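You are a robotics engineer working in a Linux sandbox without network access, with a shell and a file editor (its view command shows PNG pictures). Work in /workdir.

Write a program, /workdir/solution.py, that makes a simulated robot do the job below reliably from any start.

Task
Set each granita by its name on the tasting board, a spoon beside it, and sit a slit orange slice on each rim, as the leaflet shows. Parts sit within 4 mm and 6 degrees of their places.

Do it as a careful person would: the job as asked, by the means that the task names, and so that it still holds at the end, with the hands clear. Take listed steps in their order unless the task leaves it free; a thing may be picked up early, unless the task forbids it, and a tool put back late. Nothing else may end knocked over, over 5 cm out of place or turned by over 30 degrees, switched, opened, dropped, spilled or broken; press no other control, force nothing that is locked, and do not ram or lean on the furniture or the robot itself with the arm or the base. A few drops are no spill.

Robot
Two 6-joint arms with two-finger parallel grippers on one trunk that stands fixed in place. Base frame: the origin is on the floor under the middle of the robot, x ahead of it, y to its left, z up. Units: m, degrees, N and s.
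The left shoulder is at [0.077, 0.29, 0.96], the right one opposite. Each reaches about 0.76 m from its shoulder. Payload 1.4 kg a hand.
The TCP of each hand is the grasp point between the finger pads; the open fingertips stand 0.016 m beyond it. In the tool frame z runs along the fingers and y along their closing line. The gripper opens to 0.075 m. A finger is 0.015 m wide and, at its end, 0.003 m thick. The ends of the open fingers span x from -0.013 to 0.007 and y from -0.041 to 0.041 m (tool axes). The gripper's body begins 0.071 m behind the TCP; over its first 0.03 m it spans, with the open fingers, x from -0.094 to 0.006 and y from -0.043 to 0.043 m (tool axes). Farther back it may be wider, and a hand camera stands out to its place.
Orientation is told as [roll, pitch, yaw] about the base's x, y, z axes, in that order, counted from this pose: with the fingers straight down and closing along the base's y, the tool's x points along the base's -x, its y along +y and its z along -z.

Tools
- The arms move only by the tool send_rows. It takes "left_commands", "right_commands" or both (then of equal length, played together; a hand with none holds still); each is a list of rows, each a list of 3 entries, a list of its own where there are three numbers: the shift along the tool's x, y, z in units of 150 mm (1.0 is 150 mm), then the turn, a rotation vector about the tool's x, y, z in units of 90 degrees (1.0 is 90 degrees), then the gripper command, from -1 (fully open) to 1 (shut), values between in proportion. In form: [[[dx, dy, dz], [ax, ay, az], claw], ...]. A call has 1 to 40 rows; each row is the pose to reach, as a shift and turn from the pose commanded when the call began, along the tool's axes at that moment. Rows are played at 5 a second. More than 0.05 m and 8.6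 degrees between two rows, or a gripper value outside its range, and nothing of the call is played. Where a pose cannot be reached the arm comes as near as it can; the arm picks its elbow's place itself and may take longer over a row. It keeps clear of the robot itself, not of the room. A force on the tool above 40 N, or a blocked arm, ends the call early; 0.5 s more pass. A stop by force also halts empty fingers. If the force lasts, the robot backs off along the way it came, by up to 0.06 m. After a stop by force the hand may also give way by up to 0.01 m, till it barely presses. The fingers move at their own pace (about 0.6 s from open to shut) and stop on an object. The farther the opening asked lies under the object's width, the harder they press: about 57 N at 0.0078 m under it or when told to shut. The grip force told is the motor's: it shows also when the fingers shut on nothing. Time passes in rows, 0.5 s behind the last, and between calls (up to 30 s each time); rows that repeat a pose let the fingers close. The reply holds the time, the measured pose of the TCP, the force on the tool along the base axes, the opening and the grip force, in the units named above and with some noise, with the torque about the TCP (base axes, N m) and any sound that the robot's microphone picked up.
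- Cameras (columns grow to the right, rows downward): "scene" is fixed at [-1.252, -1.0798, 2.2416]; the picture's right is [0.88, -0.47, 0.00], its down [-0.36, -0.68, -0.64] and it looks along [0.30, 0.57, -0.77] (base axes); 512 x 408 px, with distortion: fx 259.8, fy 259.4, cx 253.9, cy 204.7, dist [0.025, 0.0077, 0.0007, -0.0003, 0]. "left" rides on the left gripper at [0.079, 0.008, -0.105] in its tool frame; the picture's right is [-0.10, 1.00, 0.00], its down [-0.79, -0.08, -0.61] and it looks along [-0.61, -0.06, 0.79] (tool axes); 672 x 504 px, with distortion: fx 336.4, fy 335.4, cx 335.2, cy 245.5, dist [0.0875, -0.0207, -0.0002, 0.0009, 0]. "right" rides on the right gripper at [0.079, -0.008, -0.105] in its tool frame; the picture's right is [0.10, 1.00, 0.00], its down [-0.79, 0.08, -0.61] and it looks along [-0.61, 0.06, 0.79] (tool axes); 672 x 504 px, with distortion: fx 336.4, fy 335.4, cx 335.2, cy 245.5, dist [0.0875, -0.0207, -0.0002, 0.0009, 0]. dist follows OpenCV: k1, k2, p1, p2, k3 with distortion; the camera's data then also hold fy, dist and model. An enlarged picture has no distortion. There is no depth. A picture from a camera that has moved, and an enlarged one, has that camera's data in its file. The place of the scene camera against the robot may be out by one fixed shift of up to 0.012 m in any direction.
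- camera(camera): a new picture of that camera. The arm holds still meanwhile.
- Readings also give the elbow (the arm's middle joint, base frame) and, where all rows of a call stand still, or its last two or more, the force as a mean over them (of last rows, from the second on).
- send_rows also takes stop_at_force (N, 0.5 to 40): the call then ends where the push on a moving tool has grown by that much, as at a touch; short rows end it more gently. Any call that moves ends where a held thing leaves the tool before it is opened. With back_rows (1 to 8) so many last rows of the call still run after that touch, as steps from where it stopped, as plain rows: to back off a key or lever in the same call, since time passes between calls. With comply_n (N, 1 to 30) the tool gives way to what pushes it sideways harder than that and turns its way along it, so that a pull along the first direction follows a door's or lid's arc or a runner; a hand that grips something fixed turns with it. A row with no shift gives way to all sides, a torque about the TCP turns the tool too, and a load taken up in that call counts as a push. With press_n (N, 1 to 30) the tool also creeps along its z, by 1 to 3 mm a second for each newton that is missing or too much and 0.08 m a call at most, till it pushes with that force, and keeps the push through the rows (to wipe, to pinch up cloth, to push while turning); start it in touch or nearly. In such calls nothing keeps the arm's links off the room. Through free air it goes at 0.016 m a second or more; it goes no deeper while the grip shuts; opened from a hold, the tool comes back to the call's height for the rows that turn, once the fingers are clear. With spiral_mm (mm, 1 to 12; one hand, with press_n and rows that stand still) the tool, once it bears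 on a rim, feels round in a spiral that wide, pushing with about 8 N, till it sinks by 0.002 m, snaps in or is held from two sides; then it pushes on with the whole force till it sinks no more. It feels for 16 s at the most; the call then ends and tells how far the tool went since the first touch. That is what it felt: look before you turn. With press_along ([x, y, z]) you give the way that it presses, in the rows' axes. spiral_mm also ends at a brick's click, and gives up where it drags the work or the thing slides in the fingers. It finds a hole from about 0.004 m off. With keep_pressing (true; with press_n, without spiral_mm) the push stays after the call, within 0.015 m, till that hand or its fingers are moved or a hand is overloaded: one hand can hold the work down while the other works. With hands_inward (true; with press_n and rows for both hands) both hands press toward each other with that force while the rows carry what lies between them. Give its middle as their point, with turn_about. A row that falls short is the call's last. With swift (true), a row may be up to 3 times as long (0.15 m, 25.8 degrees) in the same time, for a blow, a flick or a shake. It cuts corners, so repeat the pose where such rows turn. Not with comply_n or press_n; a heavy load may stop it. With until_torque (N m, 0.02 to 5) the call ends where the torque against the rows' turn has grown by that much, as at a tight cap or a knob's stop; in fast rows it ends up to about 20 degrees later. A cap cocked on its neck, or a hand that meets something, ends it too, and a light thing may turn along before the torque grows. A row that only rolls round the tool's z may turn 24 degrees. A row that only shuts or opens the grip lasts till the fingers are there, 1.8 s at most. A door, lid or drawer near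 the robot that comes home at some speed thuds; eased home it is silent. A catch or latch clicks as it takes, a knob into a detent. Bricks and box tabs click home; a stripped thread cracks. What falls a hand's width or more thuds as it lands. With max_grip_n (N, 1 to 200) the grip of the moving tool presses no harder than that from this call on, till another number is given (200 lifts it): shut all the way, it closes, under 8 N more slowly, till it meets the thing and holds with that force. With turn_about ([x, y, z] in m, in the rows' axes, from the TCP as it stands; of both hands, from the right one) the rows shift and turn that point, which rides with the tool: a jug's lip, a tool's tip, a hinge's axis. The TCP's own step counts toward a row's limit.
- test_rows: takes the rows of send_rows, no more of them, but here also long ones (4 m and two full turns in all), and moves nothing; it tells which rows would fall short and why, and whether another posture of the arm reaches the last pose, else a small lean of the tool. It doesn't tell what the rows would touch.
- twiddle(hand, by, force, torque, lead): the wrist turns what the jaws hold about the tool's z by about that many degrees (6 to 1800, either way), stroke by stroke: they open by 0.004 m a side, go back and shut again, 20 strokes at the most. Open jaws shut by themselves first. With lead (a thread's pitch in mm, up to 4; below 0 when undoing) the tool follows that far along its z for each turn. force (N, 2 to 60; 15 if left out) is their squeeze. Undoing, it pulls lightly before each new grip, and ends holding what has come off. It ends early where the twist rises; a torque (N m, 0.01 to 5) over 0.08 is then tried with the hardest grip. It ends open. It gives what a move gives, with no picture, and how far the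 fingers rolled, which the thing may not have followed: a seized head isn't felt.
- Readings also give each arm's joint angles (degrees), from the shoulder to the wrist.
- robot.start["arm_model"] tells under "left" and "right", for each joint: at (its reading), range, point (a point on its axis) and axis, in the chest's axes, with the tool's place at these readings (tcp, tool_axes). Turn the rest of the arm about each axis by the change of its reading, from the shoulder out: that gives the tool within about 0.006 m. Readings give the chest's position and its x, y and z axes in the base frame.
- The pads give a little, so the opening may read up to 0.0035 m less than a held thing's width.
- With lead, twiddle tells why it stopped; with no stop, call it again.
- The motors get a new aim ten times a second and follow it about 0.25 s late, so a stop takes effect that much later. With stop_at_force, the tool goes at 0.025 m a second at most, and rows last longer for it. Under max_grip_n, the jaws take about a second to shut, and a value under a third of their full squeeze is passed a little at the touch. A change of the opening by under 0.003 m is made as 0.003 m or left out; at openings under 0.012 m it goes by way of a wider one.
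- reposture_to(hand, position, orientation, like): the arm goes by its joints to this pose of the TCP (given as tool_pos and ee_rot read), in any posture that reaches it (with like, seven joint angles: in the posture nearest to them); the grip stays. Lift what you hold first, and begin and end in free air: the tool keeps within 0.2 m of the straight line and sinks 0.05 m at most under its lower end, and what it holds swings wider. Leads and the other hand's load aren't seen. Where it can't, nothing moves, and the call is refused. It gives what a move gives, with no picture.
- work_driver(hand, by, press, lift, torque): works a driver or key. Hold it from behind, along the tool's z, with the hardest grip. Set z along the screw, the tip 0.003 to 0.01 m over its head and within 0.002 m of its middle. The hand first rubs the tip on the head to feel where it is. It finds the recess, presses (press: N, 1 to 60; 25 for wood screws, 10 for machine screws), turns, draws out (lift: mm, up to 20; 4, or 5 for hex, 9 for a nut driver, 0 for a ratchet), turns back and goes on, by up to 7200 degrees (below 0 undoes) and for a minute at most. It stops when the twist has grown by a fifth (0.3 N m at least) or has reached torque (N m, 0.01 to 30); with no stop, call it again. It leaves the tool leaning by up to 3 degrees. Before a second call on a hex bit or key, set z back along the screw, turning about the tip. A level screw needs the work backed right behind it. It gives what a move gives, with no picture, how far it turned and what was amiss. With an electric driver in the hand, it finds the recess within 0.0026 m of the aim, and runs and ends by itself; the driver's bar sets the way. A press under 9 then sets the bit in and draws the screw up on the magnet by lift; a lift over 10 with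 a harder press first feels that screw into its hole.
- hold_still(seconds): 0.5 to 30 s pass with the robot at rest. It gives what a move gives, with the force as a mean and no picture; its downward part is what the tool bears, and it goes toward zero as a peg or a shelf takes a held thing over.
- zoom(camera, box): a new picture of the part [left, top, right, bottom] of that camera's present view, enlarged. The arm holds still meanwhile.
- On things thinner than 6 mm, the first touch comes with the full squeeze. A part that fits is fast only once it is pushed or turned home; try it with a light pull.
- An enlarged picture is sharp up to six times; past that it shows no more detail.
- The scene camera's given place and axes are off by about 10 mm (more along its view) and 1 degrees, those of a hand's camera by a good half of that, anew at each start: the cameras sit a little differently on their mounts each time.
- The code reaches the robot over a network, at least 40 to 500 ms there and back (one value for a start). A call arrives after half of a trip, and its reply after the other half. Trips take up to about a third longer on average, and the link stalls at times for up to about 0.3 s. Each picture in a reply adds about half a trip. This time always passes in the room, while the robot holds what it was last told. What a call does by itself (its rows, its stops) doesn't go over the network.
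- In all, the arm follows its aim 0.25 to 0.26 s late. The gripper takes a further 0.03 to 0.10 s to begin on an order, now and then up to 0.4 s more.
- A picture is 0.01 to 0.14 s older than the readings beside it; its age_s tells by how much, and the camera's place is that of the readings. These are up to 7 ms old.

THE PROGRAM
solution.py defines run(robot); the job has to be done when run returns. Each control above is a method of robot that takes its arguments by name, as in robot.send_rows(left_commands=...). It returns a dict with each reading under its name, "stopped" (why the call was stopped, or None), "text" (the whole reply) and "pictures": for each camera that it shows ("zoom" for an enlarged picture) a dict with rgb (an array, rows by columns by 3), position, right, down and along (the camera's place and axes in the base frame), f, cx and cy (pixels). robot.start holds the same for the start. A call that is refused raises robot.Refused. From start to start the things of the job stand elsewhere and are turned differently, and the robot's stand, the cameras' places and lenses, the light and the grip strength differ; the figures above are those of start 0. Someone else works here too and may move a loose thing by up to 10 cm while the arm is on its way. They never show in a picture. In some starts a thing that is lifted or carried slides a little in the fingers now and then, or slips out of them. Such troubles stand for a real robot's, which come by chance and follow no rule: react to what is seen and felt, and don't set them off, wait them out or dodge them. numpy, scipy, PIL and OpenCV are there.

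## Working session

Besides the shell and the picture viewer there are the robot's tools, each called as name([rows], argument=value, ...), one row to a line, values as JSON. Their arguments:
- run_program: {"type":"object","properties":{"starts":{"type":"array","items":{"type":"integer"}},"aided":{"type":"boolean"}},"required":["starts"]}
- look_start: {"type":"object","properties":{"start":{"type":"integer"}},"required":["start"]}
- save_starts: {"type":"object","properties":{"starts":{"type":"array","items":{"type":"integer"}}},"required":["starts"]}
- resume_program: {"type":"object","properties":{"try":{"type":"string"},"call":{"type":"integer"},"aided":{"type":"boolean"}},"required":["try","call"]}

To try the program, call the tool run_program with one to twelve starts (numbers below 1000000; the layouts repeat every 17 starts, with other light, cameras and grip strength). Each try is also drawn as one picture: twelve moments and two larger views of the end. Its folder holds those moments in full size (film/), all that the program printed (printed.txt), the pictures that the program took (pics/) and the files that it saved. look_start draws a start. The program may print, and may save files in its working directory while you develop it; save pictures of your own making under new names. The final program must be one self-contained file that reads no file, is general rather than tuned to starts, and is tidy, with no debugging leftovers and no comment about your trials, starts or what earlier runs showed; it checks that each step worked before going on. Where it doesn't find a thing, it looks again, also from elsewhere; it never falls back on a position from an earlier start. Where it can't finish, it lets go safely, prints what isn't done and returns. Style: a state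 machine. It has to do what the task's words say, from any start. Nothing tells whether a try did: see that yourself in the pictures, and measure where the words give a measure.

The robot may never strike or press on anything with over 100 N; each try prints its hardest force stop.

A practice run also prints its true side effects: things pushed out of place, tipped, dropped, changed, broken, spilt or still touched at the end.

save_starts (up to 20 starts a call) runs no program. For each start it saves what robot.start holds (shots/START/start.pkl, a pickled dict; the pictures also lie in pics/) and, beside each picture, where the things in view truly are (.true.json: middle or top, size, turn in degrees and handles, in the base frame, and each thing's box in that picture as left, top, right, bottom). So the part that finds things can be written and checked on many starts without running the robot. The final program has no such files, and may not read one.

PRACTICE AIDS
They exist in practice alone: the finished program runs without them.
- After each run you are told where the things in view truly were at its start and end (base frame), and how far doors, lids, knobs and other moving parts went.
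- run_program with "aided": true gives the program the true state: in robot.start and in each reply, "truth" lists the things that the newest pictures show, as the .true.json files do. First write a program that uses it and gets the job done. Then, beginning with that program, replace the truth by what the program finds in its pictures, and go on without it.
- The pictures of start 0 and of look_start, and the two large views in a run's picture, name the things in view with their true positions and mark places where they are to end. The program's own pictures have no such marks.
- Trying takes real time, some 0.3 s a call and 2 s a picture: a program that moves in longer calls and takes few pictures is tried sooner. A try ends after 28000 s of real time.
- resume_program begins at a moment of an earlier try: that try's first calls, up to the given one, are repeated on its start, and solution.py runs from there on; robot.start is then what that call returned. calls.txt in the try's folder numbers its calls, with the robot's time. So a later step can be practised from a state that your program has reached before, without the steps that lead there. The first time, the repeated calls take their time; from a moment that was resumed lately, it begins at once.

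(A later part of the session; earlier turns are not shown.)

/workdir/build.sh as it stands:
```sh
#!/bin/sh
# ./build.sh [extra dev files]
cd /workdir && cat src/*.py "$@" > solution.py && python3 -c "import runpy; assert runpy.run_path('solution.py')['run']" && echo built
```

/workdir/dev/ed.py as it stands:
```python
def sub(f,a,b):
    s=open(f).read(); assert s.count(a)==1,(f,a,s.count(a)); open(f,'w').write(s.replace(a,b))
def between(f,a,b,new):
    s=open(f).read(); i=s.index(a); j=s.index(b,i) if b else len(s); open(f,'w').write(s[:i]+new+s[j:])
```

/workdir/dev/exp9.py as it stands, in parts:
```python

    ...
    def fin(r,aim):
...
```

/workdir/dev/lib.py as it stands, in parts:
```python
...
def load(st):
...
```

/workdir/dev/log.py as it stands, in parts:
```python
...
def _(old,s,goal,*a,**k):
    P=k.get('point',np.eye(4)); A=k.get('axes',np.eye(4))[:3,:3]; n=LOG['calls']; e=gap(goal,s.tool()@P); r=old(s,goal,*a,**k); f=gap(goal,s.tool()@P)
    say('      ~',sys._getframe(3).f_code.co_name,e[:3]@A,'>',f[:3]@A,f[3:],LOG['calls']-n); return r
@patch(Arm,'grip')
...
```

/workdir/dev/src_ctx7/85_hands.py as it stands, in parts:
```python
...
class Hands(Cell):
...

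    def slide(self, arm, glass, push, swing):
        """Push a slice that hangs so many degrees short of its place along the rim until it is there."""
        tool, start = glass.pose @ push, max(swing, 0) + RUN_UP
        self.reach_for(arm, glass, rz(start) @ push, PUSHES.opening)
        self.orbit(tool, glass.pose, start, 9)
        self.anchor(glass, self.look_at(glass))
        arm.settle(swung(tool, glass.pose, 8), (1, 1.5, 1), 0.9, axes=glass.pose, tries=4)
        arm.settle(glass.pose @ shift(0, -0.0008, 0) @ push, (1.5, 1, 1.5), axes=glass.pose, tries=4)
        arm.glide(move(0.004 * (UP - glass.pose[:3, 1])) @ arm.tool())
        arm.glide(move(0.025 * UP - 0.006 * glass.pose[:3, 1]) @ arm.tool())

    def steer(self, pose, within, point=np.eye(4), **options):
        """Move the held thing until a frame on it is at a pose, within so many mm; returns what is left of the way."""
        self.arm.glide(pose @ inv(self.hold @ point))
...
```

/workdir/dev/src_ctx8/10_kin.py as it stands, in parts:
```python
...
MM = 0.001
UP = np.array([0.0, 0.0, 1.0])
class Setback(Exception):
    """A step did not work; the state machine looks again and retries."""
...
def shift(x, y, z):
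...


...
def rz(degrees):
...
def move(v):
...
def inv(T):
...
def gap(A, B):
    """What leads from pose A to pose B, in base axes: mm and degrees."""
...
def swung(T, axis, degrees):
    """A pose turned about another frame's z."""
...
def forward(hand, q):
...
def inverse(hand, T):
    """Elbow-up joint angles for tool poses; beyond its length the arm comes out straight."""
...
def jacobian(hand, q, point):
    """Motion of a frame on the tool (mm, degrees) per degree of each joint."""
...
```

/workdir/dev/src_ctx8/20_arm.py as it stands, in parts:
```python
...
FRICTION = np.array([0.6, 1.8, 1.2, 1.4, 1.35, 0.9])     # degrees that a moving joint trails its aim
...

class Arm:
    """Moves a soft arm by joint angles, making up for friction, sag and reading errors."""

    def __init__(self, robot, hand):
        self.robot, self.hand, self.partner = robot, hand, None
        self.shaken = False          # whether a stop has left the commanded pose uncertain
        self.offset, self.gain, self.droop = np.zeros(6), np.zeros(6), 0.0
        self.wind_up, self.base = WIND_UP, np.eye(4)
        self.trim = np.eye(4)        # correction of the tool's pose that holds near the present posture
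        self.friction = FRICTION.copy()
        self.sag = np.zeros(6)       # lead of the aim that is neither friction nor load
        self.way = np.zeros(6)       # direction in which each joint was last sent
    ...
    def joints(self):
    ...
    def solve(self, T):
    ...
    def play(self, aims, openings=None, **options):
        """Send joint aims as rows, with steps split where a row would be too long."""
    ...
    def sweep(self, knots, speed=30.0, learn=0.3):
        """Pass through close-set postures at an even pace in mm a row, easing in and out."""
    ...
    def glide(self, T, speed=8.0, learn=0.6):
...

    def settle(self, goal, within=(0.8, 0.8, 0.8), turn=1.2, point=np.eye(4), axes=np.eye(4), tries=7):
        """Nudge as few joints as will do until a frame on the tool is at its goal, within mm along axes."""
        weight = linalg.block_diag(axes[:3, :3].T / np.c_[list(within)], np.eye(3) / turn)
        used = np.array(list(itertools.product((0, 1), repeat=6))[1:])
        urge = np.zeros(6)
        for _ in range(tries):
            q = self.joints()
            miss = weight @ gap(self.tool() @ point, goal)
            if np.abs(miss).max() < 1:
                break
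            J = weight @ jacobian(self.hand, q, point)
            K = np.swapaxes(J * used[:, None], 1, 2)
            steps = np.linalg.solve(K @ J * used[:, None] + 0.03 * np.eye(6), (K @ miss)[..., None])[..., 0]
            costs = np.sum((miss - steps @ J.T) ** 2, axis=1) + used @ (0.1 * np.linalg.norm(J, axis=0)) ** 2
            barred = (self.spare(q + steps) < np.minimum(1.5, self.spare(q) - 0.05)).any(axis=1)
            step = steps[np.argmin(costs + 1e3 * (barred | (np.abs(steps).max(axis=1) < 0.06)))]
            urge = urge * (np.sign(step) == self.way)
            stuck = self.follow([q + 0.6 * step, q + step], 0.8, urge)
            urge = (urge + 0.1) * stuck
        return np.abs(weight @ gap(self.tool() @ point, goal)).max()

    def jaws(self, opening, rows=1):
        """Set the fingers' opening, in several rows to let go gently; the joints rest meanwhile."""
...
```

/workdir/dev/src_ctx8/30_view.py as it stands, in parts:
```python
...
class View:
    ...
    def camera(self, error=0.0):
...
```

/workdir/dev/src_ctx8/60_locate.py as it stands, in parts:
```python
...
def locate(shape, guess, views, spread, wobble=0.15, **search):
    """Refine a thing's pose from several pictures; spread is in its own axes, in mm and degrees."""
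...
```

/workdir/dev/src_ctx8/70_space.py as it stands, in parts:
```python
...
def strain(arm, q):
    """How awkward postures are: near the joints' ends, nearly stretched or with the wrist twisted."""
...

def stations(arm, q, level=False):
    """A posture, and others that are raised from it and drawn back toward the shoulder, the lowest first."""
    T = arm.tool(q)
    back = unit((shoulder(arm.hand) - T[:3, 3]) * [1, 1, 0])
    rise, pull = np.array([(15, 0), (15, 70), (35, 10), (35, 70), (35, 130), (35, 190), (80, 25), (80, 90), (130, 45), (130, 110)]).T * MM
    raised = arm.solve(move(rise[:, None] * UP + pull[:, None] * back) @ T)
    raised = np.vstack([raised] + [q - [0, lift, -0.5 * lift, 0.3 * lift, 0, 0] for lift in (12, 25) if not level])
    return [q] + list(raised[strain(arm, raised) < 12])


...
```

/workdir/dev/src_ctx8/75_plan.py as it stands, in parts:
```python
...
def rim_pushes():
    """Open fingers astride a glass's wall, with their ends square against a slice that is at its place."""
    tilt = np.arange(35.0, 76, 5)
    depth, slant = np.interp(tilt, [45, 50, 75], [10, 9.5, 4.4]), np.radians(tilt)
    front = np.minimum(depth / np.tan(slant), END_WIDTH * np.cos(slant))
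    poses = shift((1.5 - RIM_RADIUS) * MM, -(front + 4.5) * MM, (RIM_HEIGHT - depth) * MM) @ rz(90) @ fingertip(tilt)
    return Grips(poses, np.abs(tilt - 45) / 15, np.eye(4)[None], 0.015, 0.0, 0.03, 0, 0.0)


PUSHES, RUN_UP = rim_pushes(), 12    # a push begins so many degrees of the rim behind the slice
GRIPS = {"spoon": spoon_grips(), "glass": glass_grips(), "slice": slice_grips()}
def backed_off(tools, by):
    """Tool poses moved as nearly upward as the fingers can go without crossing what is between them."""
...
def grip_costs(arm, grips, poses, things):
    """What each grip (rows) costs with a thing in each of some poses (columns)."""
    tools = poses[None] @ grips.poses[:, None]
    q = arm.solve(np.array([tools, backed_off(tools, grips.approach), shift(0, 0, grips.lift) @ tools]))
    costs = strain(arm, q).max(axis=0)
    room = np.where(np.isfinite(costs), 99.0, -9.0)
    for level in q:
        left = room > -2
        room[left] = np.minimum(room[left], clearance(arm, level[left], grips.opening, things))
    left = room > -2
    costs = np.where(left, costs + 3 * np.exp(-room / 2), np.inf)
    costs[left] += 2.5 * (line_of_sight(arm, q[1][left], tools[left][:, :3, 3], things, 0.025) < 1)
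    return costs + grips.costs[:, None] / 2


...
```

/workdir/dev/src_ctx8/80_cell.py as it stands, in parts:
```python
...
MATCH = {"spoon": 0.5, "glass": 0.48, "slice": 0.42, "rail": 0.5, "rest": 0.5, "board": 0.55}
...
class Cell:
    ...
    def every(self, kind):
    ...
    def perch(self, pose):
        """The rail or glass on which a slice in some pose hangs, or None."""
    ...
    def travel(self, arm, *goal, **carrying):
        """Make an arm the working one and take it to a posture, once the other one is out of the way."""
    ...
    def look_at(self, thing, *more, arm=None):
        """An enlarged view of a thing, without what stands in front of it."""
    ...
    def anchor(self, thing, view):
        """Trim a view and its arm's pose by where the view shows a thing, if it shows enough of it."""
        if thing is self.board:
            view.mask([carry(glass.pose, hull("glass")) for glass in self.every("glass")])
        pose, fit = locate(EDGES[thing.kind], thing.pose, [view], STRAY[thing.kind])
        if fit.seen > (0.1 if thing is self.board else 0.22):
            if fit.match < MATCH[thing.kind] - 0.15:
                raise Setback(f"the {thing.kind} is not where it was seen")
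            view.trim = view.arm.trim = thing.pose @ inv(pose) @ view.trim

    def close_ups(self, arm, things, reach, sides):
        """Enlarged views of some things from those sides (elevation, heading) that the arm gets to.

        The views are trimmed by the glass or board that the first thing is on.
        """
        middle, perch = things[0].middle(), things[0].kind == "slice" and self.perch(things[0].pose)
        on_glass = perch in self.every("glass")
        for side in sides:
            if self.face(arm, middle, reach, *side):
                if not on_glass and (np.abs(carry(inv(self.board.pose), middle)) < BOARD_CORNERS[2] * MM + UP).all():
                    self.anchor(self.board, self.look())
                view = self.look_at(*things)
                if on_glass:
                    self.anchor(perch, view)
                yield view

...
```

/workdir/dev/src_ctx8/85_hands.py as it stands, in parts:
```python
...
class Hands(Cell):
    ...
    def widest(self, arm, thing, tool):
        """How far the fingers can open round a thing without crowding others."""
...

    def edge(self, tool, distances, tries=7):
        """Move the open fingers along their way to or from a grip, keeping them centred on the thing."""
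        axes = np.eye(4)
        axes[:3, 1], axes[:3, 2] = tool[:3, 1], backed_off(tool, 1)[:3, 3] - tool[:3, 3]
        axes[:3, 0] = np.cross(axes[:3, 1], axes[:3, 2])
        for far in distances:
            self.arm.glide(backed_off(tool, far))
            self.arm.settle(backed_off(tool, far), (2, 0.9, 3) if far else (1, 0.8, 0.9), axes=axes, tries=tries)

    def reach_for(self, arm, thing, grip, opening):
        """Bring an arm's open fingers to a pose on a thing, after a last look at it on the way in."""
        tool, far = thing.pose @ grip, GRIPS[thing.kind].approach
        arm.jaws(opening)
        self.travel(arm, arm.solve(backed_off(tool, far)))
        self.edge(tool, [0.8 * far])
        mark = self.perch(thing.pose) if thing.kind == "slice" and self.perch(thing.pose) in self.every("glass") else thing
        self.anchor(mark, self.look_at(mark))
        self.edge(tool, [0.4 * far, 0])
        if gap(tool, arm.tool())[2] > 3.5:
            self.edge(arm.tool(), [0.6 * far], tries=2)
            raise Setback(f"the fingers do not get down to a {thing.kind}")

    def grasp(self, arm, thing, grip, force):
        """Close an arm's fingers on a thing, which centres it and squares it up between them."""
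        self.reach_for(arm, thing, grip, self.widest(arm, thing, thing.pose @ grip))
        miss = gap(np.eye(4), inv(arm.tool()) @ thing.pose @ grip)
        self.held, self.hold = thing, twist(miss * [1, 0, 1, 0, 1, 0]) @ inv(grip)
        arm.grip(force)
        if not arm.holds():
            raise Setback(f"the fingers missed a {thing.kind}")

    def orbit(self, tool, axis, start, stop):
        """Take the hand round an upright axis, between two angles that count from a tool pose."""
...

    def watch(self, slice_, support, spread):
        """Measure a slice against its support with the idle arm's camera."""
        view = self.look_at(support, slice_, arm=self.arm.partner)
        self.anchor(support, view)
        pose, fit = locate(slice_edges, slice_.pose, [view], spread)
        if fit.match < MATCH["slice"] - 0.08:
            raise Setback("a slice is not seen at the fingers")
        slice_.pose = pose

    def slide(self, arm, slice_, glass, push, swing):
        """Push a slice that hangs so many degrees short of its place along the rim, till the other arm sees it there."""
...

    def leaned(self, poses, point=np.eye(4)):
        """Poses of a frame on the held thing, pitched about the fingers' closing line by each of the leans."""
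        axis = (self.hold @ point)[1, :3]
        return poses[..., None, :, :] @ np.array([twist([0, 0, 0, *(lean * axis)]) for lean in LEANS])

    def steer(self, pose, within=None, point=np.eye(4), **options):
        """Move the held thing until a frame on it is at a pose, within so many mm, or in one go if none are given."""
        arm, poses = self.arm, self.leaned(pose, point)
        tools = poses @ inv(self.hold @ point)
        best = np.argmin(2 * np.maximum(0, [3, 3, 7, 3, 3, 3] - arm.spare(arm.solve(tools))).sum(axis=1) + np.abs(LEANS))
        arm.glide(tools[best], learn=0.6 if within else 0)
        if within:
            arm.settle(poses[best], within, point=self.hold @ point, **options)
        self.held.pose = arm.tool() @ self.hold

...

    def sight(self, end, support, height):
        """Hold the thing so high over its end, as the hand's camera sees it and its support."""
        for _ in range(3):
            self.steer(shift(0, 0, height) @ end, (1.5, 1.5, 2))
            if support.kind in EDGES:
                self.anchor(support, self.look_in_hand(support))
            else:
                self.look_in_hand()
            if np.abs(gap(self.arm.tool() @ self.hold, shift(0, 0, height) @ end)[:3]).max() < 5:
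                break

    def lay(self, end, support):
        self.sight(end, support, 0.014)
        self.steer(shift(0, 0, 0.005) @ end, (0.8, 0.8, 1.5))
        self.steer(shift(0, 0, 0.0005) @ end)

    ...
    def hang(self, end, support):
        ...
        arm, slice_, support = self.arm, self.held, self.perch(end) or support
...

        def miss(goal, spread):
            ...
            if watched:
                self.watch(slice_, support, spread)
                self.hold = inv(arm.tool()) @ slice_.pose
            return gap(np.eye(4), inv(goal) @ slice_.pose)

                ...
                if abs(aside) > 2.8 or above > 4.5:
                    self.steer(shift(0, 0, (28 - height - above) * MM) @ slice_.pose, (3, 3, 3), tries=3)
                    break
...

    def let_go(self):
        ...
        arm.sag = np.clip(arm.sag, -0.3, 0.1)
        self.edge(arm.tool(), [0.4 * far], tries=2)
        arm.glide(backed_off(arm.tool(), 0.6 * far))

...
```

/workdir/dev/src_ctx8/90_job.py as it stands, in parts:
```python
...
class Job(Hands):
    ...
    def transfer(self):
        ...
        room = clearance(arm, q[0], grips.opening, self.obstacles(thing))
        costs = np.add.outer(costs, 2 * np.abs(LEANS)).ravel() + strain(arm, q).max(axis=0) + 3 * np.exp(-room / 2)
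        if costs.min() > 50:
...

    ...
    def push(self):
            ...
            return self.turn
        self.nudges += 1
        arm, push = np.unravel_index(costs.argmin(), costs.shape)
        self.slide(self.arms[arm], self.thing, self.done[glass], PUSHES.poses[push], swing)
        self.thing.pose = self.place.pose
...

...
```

```bash
cd /workdir && cat > dev/t2.py <<'E'
exec(open('/workdir/dev/lib.py').read())
D=[m for m in pickle.load(open('dev/D.pkl','rb')) if m['weight']<1 and m['n']<=8]
for m in D: m['J']=jacobian(m['hand'],m['read'],np.eye(4))[2,1:4]
for lo,hi in ((20,42),(42,50),(50,60),(60,80),(80,150)):
    S=[m for m in D if lo<m['goal'][2]<hi]; key=lambda m:(m['st'],m['hand'])
    mean={k:np.sum([m['aim']-m['read']-m['way']*FRICTION*[1,.7,.5,.8,1,1] for m in S if key(m)==k],axis=0)/(5+sum(key(m)==k for m in S)) for k in set(map(key,S))}
    S=[m for m in S if m['n']==2]
    U=np.array([m['aim']-m['read0']-mean[key(m)] for m in S])[:,1:4]; U0=np.array([m['aim0']-m['read0']-mean[key(m)] for m in S])[:,1:4]; J=np.array([m['J'] for m in S]); dz=np.array([m['J']@(m['read']-m['read0'])[1:4] for m in S]); want=np.array([m['J']@(m['goal']-m['before'])[1:4] for m in S])
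    f=lambda p:((np.sign(U)*np.maximum(0,abs(U)-p[:3])*p[3:6]+U*p[6:9])*J).sum(1)-dz
    r=optimize.least_squares(f,[1.5,.8,1.2,1,1,1,0,0,0],loss='soft_l1',f_scale=2)
    print(lo,hi,len(S),'want %.1f now %.1f fit %.1f'%(want.std(),(dz-want).std(),f(r.x).std()),'gain %.2f'%(dz@want/(want@want)),r.x,'offs',np.mean(list(mean.values()),0)[1:4],np.std(list(mean.values()),0)[1:4])
    B=np.array([abs(m['goal']-m['before'])[1:4]>.04 for m in S])
    print('    ',' | '.join('%s n%d w%.1f e%.1f'%(''.join(map(str,b)),s.sum(),want[s].std(),(dz-want)[s].std()) for b in itertools.product((0,1),repeat=3) for s in [(B==b).all(1)] if s.sum()>8))
E
python3 dev/t2.py | sed 's/  */ /g; s/\[ /[/g'
```

```text
20 42 384 want 6.7 now 6.6 fit 5.8 gain 1.27 [0.36 0.94 1.2 1.46 0.64 0.23 -1.02 0.21 0.14] offs [-0.27 -0.02 -0. ] [0.3 0.65 0.37]
 000 n13 w0.0 e0.6 | 001 n68 w1.9 e2.8 | 010 n87 w5.8 e6.1 | 011 n143 w8.1 e7.4 | 100 n20 w6.0 e8.5 | 101 n25 w7.3 e6.5 | 111 n22 w2.9 e8.1
42 50 1442 want 4.7 now 4.3 fit 4.1 gain 1.16 [1.64 1.09 2.1 0.51 0.59 1.06 -0.01 0.24 0.19] offs [-0.3 -0.05 0.06] [0.28 0.44 0.33]
 000 n51 w0.0 e1.3 | 001 n242 w1.5 e2.4 | 010 n291 w3.9 e4.7 | 011 n520 w5.8 e4.8 | 100 n134 w5.0 e4.2 | 101 n105 w5.8 e4.7 | 111 n91 w1.9 e3.8
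50 60 1263 want 3.8 now 3.2 fit 3.2 gain 1.05 [2.03 0.81 1.8 0.65 0.45 0.44 -0. 0.12 0.12] offs [-0.26 -0.07 0.09] [0.25 0.36 0.29]
 000 n47 w0.0 e0.7 | 001 n286 w1.3 e1.4 | 010 n220 w3.9 e3.9 | 011 n353 w4.4 e3.7 | 100 n115 w3.4 e2.8 | 101 n108 w5.8 e4.5 | 111 n132 w2.1 e2.3
60 80 848 want 3.2 now 2.3 fit 2.2 gain 1.01 [1.87 0.95 3.27 0.62 0.49 0.75 0. 0.09 0.23] offs [-0.4 0.03 0. ] [0.27 0.47 0.33]
 000 n51 w0.0 e0.5 | 001 n262 w1.4 e1.2 | 010 n118 w2.9 e2.5 | 011 n110 w3.6 e3.0 | 100 n86 w3.0 e2.4 | 101 n115 w4.2 e3.2 | 110 n12 w3.6 e3.0 | 111 n94 w3.6 e2.4
80 150 917 want 2.4 now 2.0 fit 1.6 gain 1.10 [1.35 0.72 0.82 0.58 0.56 0.17 -0.01 -0.03 0.1 ] offs [-0.3 -0.07 -0.01] [0.2 0.15 0.25]
 000 n79 w0.0 e0.3 | 001 n390 w1.7 e1.3 | 010 n29 w3.3 e2.1 | 011 n27 w3.3 e2.6 | 100 n115 w2.4 e2.0 | 101 n132 w3.2 e2.6 | 111 n137 w2.3 e1.9
```

```bash
cd /workdir && python3 - <<'E'
exec(open('dev/ed.py').read())
between('dev/exp9.py',"        c=a.aim.copy(); E","    finally: pickle","""        c=a.aim.copy(); E=np.eye(6)
        tag[0]='kick'
        for k in range(4): a.play([c+.3*E[2]*(1-k%2)]*3)
        tag[0]='hold'
        for k in range(10): fin(robot.hold_still(seconds=.5+.013*k),a.aim)
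        tag[0]='x40'; T=forward('left',a.read)
        for k in [*range(0,8),*range(8,-9,-1)]: a.play([inverse('left',shift(k*.15*MM,0,0)@T)]*6)
        tag[0]=''; a.sweep(np.linspace(a.joints(),[0,35,75,5,0,0],8)); T=forward('left',a.read); c=a.read.copy()
        tag[0]='x75'
        for k in [*range(0,8),*range(8,-9,-1)]: a.play([inverse('left',shift(k*.25*MM,0,0)@T)]*8)
        tag[0]='e75'
        for k in [*range(0,9),*range(9,-9,-1),*range(-9,1)]: a.play([c+k*.3*E[2]]*6)
""")
E
./build.sh dev/exp9.py
```

```text
built
```

run_program(starts=[65], aided=true)

```text
start 65: the program ran to its end; ended at 207 s after 106 calls; force stops 0; side effects: none; picture: runs/021_start65/film.png
truly, at the start (base frame, m): tasting board middle [0.64, -0.145, 0.759], turned -87.0 degrees; tasting spoon middle [0.454, -0.121, 0.768], turned -178.0 degrees; passion fruit granita middle [0.477, -0.418, 0.803], turned -81.0 degrees; slit orange slice middle [0.508, 0.056, 0.781], turned 83.0 degrees; tasting spoon middle [0.455, -0.161, 0.768], turned -178.0 degrees; raspberry granita middle [0.689, 0.309, 0.803], turned -9.0 degrees; slit orange slice middle [0.503, 0.02, 0.781], turned 83.0 degrees; tasting spoon middle [0.457, -0.201, 0.768], turned -178.0 degrees; mint granita middle [0.756, -0.535, 0.803], turned -167.0 degrees; slit orange slice middle [0.499, -0.016, 0.781], turned 83.0 degrees; tasting spoon middle [0.459, -0.241, 0.768], turned -178.0 degrees; coffee granita middle [0.491, 0.21, 0.803], turned 98.0 degrees; slit orange slice middle [0.494, -0.051, 0.781], turned 83.0 degrees; garnish rail middle [0.501, 0.004, 0.767], turned -97.0 degrees; spoon rest middle [0.456, -0.181, 0.757], turned -88.0 degrees
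truly, at the end (base frame, m): tasting board middle [0.64, -0.145, 0.759], turned -87.0 degrees; tasting spoon middle [0.454, -0.121, 0.768], turned -178.0 degrees; passion fruit granita middle [0.477, -0.418, 0.803], turned -81.0 degrees; slit orange slice middle [0.508, 0.056, 0.781], turned 83.0 degrees; tasting spoon middle [0.455, -0.161, 0.768], turned -178.0 degrees; raspberry granita middle [0.689, 0.309, 0.803], turned -9.0 degrees; slit orange slice middle [0.503, 0.02, 0.781], turned 83.0 degrees; tasting spoon middle [0.457, -0.201, 0.768], turned -178.0 degrees; mint granita middle [0.756, -0.535, 0.803], turned -167.0 degrees; slit orange slice middle [0.499, -0.016, 0.781], turned 83.0 degrees; tasting spoon middle [0.459, -0.241, 0.768], turned -178.0 degrees; coffee granita middle [0.491, 0.21, 0.803], turned 98.0 degrees; slit orange slice middle [0.494, -0.051, 0.781], turned 83.0 degrees; label middle [0.531, 0.525, 0.826], turned -90.0 degrees; label feeder middle [0.557, 0.525, 0.787], turned -90.0 degrees; round tin middle [0.65, 0.62, 0.759], turned -90.0 degrees
```

```bash
cd /workdir && cat > dev/t4.py <<'E'
exec(open('/workdir/dev/lib.py').read())
O=pickle.load(open(f'runs/021_start65/log.pkl','rb'))
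for tag in ('kick','hold','x40','x75','e75'):
    G=[o for o in O if o['tag']==tag]; print(tag); c=G[0]['aim']
    print(' aim2',np.array([100*(o['aim']-c)[2] for o in G]).round().astype(int))
    for j in (1,2,3): print(' q',j,np.array([100*(o['read']-c)[j] for o in G]).round().astype(int))
    print(' Fx',np.array([10*o['r'].get('left_mean force',[0])[0] for o in G]).round().astype(int))
E
python3 dev/t4.py | sed 's/  */ /g; s/\[ /[/g'
```

```text
kick
 aim2 [0 -30 0 -30]
 q 1 [39 4 11 4]
 q 2 [-44 33 16 22]
 q 3 [23 -18 -8 -9]
 Fx [70 -66 -50 -57]
hold
 aim2 [0 0 0 0 0 0 0 0 0 0]
 q 1 [4 7 5 4 6 7 6 6 8 7]
 q 2 [51 43 42 41 34 33 32 32 25 23]
 q 3 [-11 -9 -9 -10 -9 -10 -10 -10 -7 -9]
 Fx [-64 -61 -63 -64 -58 -59 -59 -55 -54 -50]
x40
 aim2 [0 -13 -27 -41 -54 -68 -82 -96 -110 -96 -82 -68 -54 -41 -27 -13 0 13 27 40 53 66 79 92 105]
 q 1 [7 7 6 5 10 29 20 21 21 21 22 22 19 19 20 12 12 12 37 35 36 34 31 32 29]
 q 2 [-10 -11 -11 -12 -20 -59 -38 -38 -37 -37 -38 -38 -31 -31 -30 -20 -20 -20 -39 -31 -30 -26 -19 -18 -10]
 q 3 [1 1 1 1 0 21 13 13 13 13 12 12 10 10 10 9 9 9 32 32 32 33 30 30 30]
 Fx [-48 -50 -48 -43 -28 49 18 16 16 15 17 17 14 14 13 -15 -16 -12 58 74 72 68 67 66 64]
x75
 aim2 [0 -10 -20 -30 -40 -50 -60 -70 -80 -70 -60 -50 -40 -30 -20 -10 0 10 20 30 40 49 59 69 79]
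 q 1 [4 0 0 5 5 5 6 7 7 10 9 9 9 8 10 9 9 9 9 9 9 9 10 10 7]
 q 2 [24 26 25 16 16 16 15 8 7 -2 -2 -3 -4 -4 -9 -13 -13 -13 -14 -13 -12 -11 -11 -11 -3]
 q 3 [-22 -22 -24 -22 -22 -22 -22 -22 -22 -21 -22 -23 -23 -23 -20 -13 -13 -13 -13 -12 -13 -12 -12 -12 -12]
 Fx [-4 -4 -22 -22 -21 -23 -44 -42 -43 -23 -25 -25 -24 -21 -19 -5 -1 -2 16 17 16 15 14 41 39]
e75
 aim2 [0 30 60 90 120 150 180 210 240 270 240 210 180 150 120 90 60 30 0 -30 -60 -90 -120 -150 -180 -210 -240 -270 -240 -210 -180 -150 -120
 -90 -60 -30 0]
 q 1 [9 10 10 9 8 9 15 15 20 18 18 16 15 13 11 12 9 12 8 10 8 7 8 1 2 1 -2 -2 0 1 4 5 8 9 8 10 9]
 q 2 [-4 -3 -3 4 55 56 57 64 127 146 148 147 148 146 147 139 107 86 69 26 14 -24 -33 -71 -83 -142 -173 -175 -183 -184 -186 -185 -183
 -180 -141 -140 -132]
 q 3 [-13 -13 -13 -14 -13 -13 -11 -14 -13 -13 -12 -11 -11 -11 -13 -11 -13 -14 -12 -14 -16 -12 -12 -13 -14 -13 -12 -13 -13 -14 -14 -14 -12 -12 -10 -10 -12]
 Fx [-2 -5 26 18 21 22 38 28 33 19 21 3 -33 -24 -45 -34 -59 -62 -30 -59 -34 -60 -35 -59 -40 -40 -50 -38 -34 -33 7 0 39 14 20 33 10]
```

```bash
cd /workdir && cat > dev/t5.py <<'E'
exec(open('/workdir/dev/lib.py').read())
import re
T=collections.defaultdict(list); S=collections.defaultdict(list); fs=sorted(glob.glob(f'runs/{sys.argv[1]}_start*/log.txt'))
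for f in fs:
    tag=None
    for l in open(f):
        m=re.match(r'\[(\d+)\] (\w+) ?(\w*)',l)
        if m:
            if tag: T[tag].append(int(m[1])-n)
            tag,n,k=m[2]+' '+m[3]*(m[2] not in('take_stock','choose','recover')),int(m[1]),0
        elif '~' in l: S[tag,k].append(int(l.split()[-1])); k+=1
for t,v in sorted(T.items(),key=lambda i:-sum(i[1])):
    if sum(v)/len(fs)>3: print('%-14s n%.1f each %.1f tot %.0f'%(t,len(v)/len(fs),np.mean(v),sum(v)/len(fs)),[round(float(np.mean(S[t,k])),1) for k in range(6) if len(S[t,k])>len(v)/2])
E=collections.defaultdict(list)
for f in fs:
    L=pickle.load(open(f[:-3]+'pkl','rb'))
    for tag,g in itertools.groupby(L['moves'],lambda m:m['tag']):
        g=[m['goal'][2] for m in g if m['n']<=8]
        if g and tag[0]=='p': E[tag].append(np.median(g))
for t,v in E.items(): print(t,len(v),np.percentile(v,[0,5,15,30,50,75]).round())
E
python3 dev/t5.py '01[78]'
```

```text
take_stock     n3.9 each 35.9 tot 141 []
push slice     n6.4 each 17.6 tot 112 [1.9, 1.6, 3.5, 2.8, 2.2]
choose         n17.2 each 5.5 tot 95 []
put glass      n4.9 each 18.1 tot 88 [2.2, 3.1, 1.8, 1.4, 1.2]
put slice      n3.6 each 23.3 tot 83 [2.8, 3.0, 1.9, 2.1, 1.8]
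check slice    n9.9 each 7.9 tot 79 []
pick spoon     n5.6 each 12.7 tot 71 [1.2, 1.0, 2.4]
put spoon      n5.5 each 12.2 tot 67 [1.0, 3.0, 1.1]
pick glass     n4.9 each 12.8 tot 62 [1.2, 1.1, 2.4]
survey         n1.0 each 57.3 tot 57 []
pick slice     n3.6 each 13.3 tot 48 [1.4, 0.9, 2.1]
check spoon    n5.4 each 7.6 tot 41 []
check glass    n4.6 each 7.8 tot 36 []
turn slice     n1.6 each 21.0 tot 33 [2.6, 1.9, 3.0, 1.7]
review slice   n0.5 each 48.2 tot 24 []
lift slice     n4.0 each 4.2 tot 17 [0.3, 0.4, 0.1]
lift glass     n5.9 each 2.6 tot 16 [1.1]
lift spoon     n5.6 each 2.6 tot 14 [0.6]
transfer spoon n5.6 each 1.0 tot 6 []
transfer glass n5.3 each 1.0 tot 5 []
transfer slice n4.0 each 1.1 tot 4 []
pick spoon 90 [ 39.  45.  48.  57. 120. 131.]
put spoon 88 [30. 41. 46. 50. 56. 69.]
pick glass 78 [ 28.  38.  46.  49.  66. 125.]
put glass 78 [20. 34. 48. 57. 64. 85.]
pick slice 58 [ 60.  74.  92. 112. 119. 127.]
put slice 57 [35. 42. 43. 47. 49. 51.]
push slice 78 [40. 45. 48. 54. 63. 70.]
```

```bash
cd /workdir && python3 - <<'E'
exec(open('dev/ed.py').read())
f='src/85_hands.py'
between(f,"    def watch(self","    def leaned",'''    def slide(self, arm, glass, push, swing):
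        """Push a slice that hangs so many degrees short of its place along the rim, till the fingers are at a pose on the glass."""
        tool, start = glass.pose @ push, max(swing, 0) + RUN_UP
        self.reach_for(arm, glass, rz(start) @ push, PUSHES.opening, (3, 1.5, 2))
        self.orbit(tool, glass.pose, start, 10)
        arm.settle(swung(tool, glass.pose, 8), (1.5, 1.5, 1.5), axes=glass.pose, tries=4)
        for _ in range(5):
            if gap(arm.tool(), tool)[:3] @ glass.pose[:3, 1] > 0.7:
                arm.settle(tool, (3, 0.6, 3), axes=glass.pose, tries=1)
        arm.glide(move(0.004 * (UP - glass.pose[:3, 1])) @ arm.tool())
        arm.glide(move(0.025 * UP - 0.006 * glass.pose[:3, 1]) @ arm.tool())

''')
sub(f,'''    def edge(self, tool, distances, tries=7):
        """Move the open fingers along their way to or from a grip, keeping them centred on the thing."""''','''    def edge(self, tool, far, within=(3.5, 0.9, 4), tries=7):
        """Move the open fingers to so far from a grip, keeping them centred: within mm along, across and above the thing."""''')
between(f,"        for far in distances:","    def grasp",'''        self.arm.glide(backed_off(tool, far))
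        self.arm.settle(backed_off(tool, far), within, axes=axes, tries=tries)

    def reach_for(self, arm, thing, grip, opening, within):
        """Bring an arm's open fingers to a pose on a thing, after a last look at it on the way in."""
        tool, far = thing.pose @ grip, GRIPS[thing.kind].approach
        arm.jaws(opening)
        self.travel(arm, arm.solve(backed_off(tool, far)))
        self.edge(tool, 0.8 * far, (4, 2, 5))
        mark = self.perch(thing.pose) if thing.kind == "slice" and self.perch(thing.pose) in self.every("glass") else thing
        self.anchor(mark, self.look_at(mark))
        self.edge(tool, 0.4 * far)
        self.edge(tool, 0, within)
        if gap(tool, arm.tool())[2] > 2.5 + within[2]:
            self.edge(arm.tool(), 0.6 * far, tries=2)
            raise Setback(f"the fingers do not get down to a {thing.kind}")

''')
sub(f,"self.widest(arm, thing, thing.pose @ grip))","self.widest(arm, thing, thing.pose @ grip), (2, 0.8, 1))")
sub(f,"self.edge(arm.tool(), [0.4 * far], tries=2)","self.edge(arm.tool(), 0.4 * far, tries=2)")
sub(f,"            self.steer(shift(0, 0, height) @ end, (1.5, 1.5, 2))","            self.steer(shift(0, 0, height) @ end, (2.5, 2.5, 3))")
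sub(f,"self.steer(shift(0, 0, 0.005) @ end, (0.8, 0.8, 1.5))","self.steer(shift(0, 0, 0.005) @ end, (1.1, 0.8, 1.8), axes=end)")
sub(f,"""                self.watch(slice_, support, spread)
                self.hold = inv(arm.tool()) @ slice_.pose
""","""                self.watch(support, spread)
""")
sub(f,"    def sight(self",'''    def watch(self, support, spread):
        """Measure the held slice against its support with the idle arm's camera."""
        view = self.look_at(support, self.held, arm=self.arm.partner)
        self.anchor(support, view)
        pose, fit = locate(slice_edges, self.held.pose, [view], spread)
        if fit.match < MATCH["slice"] - 0.08:
            raise Setback("a slice is not seen in the fingers")
        self.held.pose, self.hold = pose, inv(self.arm.tool()) @ pose

    def sight(self''')
sub(f,"@ slice_.pose, (3, 3, 3), tries=3)","@ slice_.pose, (4, 4, 5), tries=2)")
sub('src/20_arm.py',"within=(0.8, 0.8, 0.8), turn=1.2, point","within, point")
sub('src/20_arm.py',"np.eye(3) / turn)","np.eye(3) / 2)")
sub('src/20_arm.py',"is at its goal, within mm along axes.","is at its goal, within 2 degrees and mm along axes.")
sub('src/20_arm.py',"used @ (0.1 * np.linalg.norm(J, axis=0)) ** 2","used @ (JERK * np.linalg.norm(J, axis=0)) ** 2")
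sub('src/20_arm.py',"\n\n\nclass Arm","\nJERK = np.array([0.1, 0.13, 0.16, 0.09, 0.09, 0.09])     # how unevenly a joint makes a small step\n\n\nclass Arm")
sub('src/20_arm.py',"        return np.abs(weight @ gap(self.tool() @ point, goal)).max()\n","")
sub('src/20_arm.py',"q + step], 0.8, urge)","q + step], 0.65, urge)")
sub('src/70_space.py',"def stations(",'''def unsteadiness(arm, q):
    """Strain for fine work, which suffers well before the elbow is straight."""
    return strain(arm, q) + np.maximum(0, 60 - q[..., 2]) ** 2 / 250


def stations(''')
sub('src/75_plan.py',"costs = strain(arm, q).max(axis=0)","costs = unsteadiness(arm, q).max(axis=0)")
sub('src/90_job.py',"+ strain(arm, q).max(axis=0)","+ unsteadiness(arm, q).max(axis=0)")
sub('src/75_plan.py',"-(front + 4.5)","-(front + 5)")
sub('src/90_job.py',"""        self.nudges += 1
        arm, push""","""        further = shift(0, 0.3 * swing * MM * (self.nudges > 0 and swing < 10), 0)    # the last push fell short
        self.nudges += 1
        arm, push""")
sub('src/90_job.py',"self.thing, self.done[glass], PUSHES.poses[push], swing)","self.done[glass], further @ PUSHES.poses[push], swing)")
between('src/80_cell.py',"        if fit.seen > (0.1 if","    def close_ups",'''        if fit.match > MATCH[thing.kind] - 0.15 and fit.seen > 0.1:
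            view.trim = view.arm.trim = thing.pose @ inv(pose) @ view.trim
        elif fit.seen > 0.22:
            raise Setback(f"the {thing.kind} is not where it was seen")

''')
E
sed -i "s/      ~',sys._getframe(3)/      ~',sys._getframe(3)/" dev/log.py; ./st.sh 018_start66 | cut -c1-1500; ./lg.sh 018_start66 50 420 | grep -v "inspect glass\|close_ups\|sight\|look_in" | cut -c1-140 | head -90
```

```text
[0]survey [57]take_stock [119]pick C sp Rt + [151]take_stock sp [225]pick R sp Rt - [274]pick R sp L !!! ('fingers do not get down to a sp') [303]pick R sp L + [352]pick M sp Rt + [388]take_stock sp [461]pick P sp L + [511]pick M gl Rt !!! ('right arm was stopped in row 8 (right hand): held thing left tool [523]take_stock gl [577]pick M gl Rt - [632]pick P gl L + [672]pick M gl Rt + [743]pick C gl Rt !!! ('right arm was stopped in row 10 (right hand): arm was blocked + [791]pick R gl L !!! ('left arm was stopped in row 9 (left hand): held thing left tool [809]take_stock gl MOVED R granita [-67. 2. 0.] [854]pick R gl L + [894]pick P sl L - [951]push sl !!! ('a sl is not seen at fingers') - [987]push sl !!! ('a sl is not seen at fingers') [1002]take_stock sl - [1053]push sl + [1098]pick M sl L - [1137]push sl + [1184]pick R sl L - [1226]push sl !!! ('a sl is not seen at fingers') - [1268]push sl !!! ('a sl is not seen at fingers') [1296]take_stock sl - [1341]push sl !!! ('a sl is not seen at fingers') [1359]take_stock sl - [1402]push sl + [1450]pick C sl Rt - [1496]push sl 
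[57] take_stock 
 fitted board [31, 25, 27, 35] m0.83 s0.55 [-0.1 -0.3 0.5 0.1 -0.1 -0] 
 inspect spoon [41, 42] m0.38 s1.00 [-2.9 0.1 -2.5 3.9 2.2 -4.4] [-99.7 -183.4 -16.4] yaw0.1 tilt6.1 | true [103.7 -156.2 0] y83 t2
 inspect spoon [41, 42, 43] m0.42 s1.00 [-4.9 -1 -1.1 5 -0.3 -6.8] [-101.7 -184.8 -15] yaw-2.3 tilt5.7 | true [103.7 -156.2 0] y83 t2
 known {'glass': 4, 'rail': 1, 'rest': 1, 'spoon': 1, 'slice': 4} cpu52
[104] choose 
 inspect spoon [48, 49] m0.85 s1.00 [0.5 0.4 1.2 -1.8 -0.1 0.1] [102.2 -157.1 1.8] yaw83.1 tilt1.2 | true [103.7 -156.2 0] y83 t2
[119] pick spoon the coffee spoon right
 reach_for spoon [50] m0.85 s0.93 [-1.5 -0.5 -0.1 0 -0 -0] [102.5 -158.7 1.6] yaw83.1 tilt1.3 | true [103.7 -156.2 0] y83 t2
 grip w4.2 f24.7
[131] lift spoon
[133] transfer spoon
[134] put spoon
[143] check spoon
 inspect spoon [54, 56] m0.84 s1.00 [2.4 0.1 -0.2 0 -0.5 -0.3] [205.9 2.4 1.2] yaw89.7 tilt0.5 | true [206 3.6 0] y90 t2
 ==> the coffee spoon DONE
[151] choose spoon
[151] take_stock spoon
 fitted board [59, 61] m0.79 s0.69 [1 -0.4 -0.3 -0 -0 0] 
 inspect rail [71, 72] m0.74 s0.99 [-0.1 -0.5 -0.7 0.2 0.3 -0.1] [-114.7 -158.7 -0.1] yaw175.0 tilt0.5 | true [-113.2 -160 -1] y-4 t0
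 inspect spoon [76, 77] m0.75 s1.00 [-2.2 3.6 3.4 6.8 -4.3 3.7] [222.1 -172.7 0.1] yaw82.9 tilt1.6 | true [223 -170.1 0] y83 t2
 inspect spoon [78, 79] m0.36 s0.99 [-1.1 9.7 0.9 -3.5 -2.4 -0.7] [222.4 -164.1 -15.1] yaw85.2 tilt12.4 | true [223 -170.1 0] y83 t2
 inspect spoon [78, 79, 80] m0.41 s1.00 [0.8 7.3 1.6 1.7 3 -2.6] [225.2 -162.1 -13.9] yaw82.8 tilt5.0 | true [223 -170.1 0] y83 t2
 inspect spoon [81, 82] m0.31 s1.00 [1.1 -0.6 -0.1 7 -1.5 1.7] [-98.6 -169.8 -12.5] yaw-8.4 tilt3.7 | true [103.7 -156.2 0] y83 t2
 inspect spoon [81, 82, 83] m0.33 s1.00 [2.7 0.7 -2 7.2 -2.6 0.6] [-97.1 -169.1 -14.7] yaw-9.4 tilt2.6 | true [103.7 -156.2 0] y83 t2
 known {'spoon': 3, 'glass': 4, 'rail': 1, 'rest': 1, 'slice': 4} cpu50
[214] choose spoon
 inspect spoon [86, 87] m0.81 s1.00 [-1 1.2 0.3 0.3 0.4 0.3] [181.8 -167.9 1.1] yaw83.1 tilt1.0 | true [183.9 -165.8 0] y83 t2
[225] pick spoon the raspberry spoon right
 reach_for spoon [88] m0.81 s0.97 [-1.8 -0.1 0.1 0.1 -0.2 0] [181.7 -169.8 1.2] yaw83.2 tilt1.1 | true [183.9 -165.8 0] y83 t2
 grip w5.8 f25.1
[237] lift spoon
[239] transfer spoon
[240] put spoon
[257] check spoon
 inspect spoon [92, 94] m0.80 s1.00 [-0 -3.2 -0.6 1.7 -0.8 0.4] [-22.7 -0.1 0.8] yaw90.4 tilt1.9 | true [-23 -0.4 0] y91 t2
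 ==> the raspberry spoon not done
[265] choose spoon
 inspect spoon [96, 98] m0.84 s1.00 [0.3 -0.4 0.2 -2 0.2 -0.1] [-22.4 0.2 1.1] yaw90.3 tilt0.7 | true [-23 -0.4 0] y91 t2
[274] pick spoon the raspberry spoon left
 reach_for spoon [99] m0.79 s0.90 [-1 -1.6 -0 0 -0.2 -0.1] [-20.8 -0.8 1] yaw90.3 tilt0.8 | true [-23 -0.4 0] y91 t2
!!! Setback('the fingers do not get down to a spoon')
[294] recover spoon
[294] choose spoon
 inspect spoon [101, 103] m0.85 s1.00 [-0.1 -0 -0.1 -0.1 -0.1 0] [-22.4 0.1 0.9] yaw90.4 tilt0.7 | true [-23 -0.4 0] y91 t2
[303] pick spoon the raspberry spoon left
 reach_for spoon [104] m0.79 s0.88 [-0.3 -1.1 0.7 -0 -0.1 -0.1] [-21.3 -0.2 1.6] yaw90.3 tilt0.9 | true [-23 -0.4 0] y91 t2
 grip w6.7 f50.2
[320] lift spoon
[323] transfer spoon
[324] put spoon
[337] check spoon
 inspect spoon [108, 110] m0.85 s1.00 [-0 0.9 -0.2 -0.4 -0.5 0.1] [-26.9 -0.1 1.2] yaw90.1 tilt0.7 | true [-27 -0.5 0] y91 t2
 ==> the raspberry spoon DONE
[346] choose spoon
 inspect spoon [111, 112] m0.77 s1.00 [-0.4 0.6 0.7 0.4 0.4 0.1] [221.5 -173.1 0.8] yaw83.1 tilt1.0 | true [223 -170.1 0] y83 t2
[352] pick spoon the mint spoon right
 reach_for spoon [113] m0.84 s0.96 [-0.9 -0.6 -0.1 0.1 0 0] [221.9 -174 0.7] yaw83.1 tilt1.0 | true [223 -170.1 0] y83 t2
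 grip w4.5 f25.4
[363] lift spoon
[365] transfer spoon
[366] put spoon
[380] check spoon
 inspect spoon [117, 119] m0.85 s1.00 [1.2 0.7 -0.1 0.7 -0.6 -0.3] [89.3 1.1 1.3] yaw89.7 tilt1.0 | true [90 1.6 0] y90 t2
 ==> the mint spoon DONE
[388] choose spoon
[388] take_stock spoon
 fitted board [122, 129, 130, 124] m0.80 s0.59 [-0.5 -0.4 0.1 0 0.1 0.1] 
 inspect rail [136, 137] m0.72 s0.98 [-1.4 -0.5 -1.1 0.5 0.3 -0.2] [-114.4 -159.1 -0.5] yaw174.9 tilt0.4 | true [-113.2 -160 -1] y-4 t0
 inspect spoon [142, 144] m0.82 s1.00 [-11 -7.4 7.2 -0.2 -2.2 5.3] [89.5 0.3 1.8] yaw89.6 tilt0.8 | true [90 1.6 0] y90 t2
 inspect spoon [145, 146] m0.85 s1.00 [4.7 0.1 3.6 -3.5 -3.5 -2] [142 -162.7 1.1] yaw83.1 tilt0.9 | true [143.8 -160.5 0] y83 t2
 known {'spoon': 4, 'glass': 4, 'rail': 1, 'rest': 1, 'slice': 4} cpu53
```

```bash
cd /workdir && wc -l src/*.py && cat build.sh dry.sh && ls runs | tail -20
```

```text
   151 src/10_kin.py
   215 src/20_arm.py
   210 src/30_view.py
   144 src/40_shapes.py
    91 src/50_calib.py
   231 src/60_locate.py
   166 src/70_space.py
   143 src/75_plan.py
   241 src/80_cell.py
   182 src/85_hands.py
   293 src/90_job.py
  2067 total
#!/bin/sh
# ./build.sh [extra dev files]
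cd /workdir && cat src/*.py "$@" > solution.py && python3 -c "import runpy; assert runpy.run_path('solution.py')['run']" && echo built
#!/bin/sh
(timeout 570 python3 dev/fake.py 0 1 2 3 4 5 6 7 > /tmp/f1.txt 2>&1 & timeout 570 python3 dev/fake.py 8 9 10 11 12 13 14 15 16 > /tmp/f2.txt 2>&1; wait); cat /tmp/f1.txt /tmp/f2.txt | grep -v "board is set"
016_start44
017_start51
017_start52
017_start53
017_start54
017_start55
017_start56
017_start57
017_start58
017_start59
017_start60
017_start61
017_start62
018_start63
018_start64
018_start65
018_start66
019_start65
020_start65
021_start65
```

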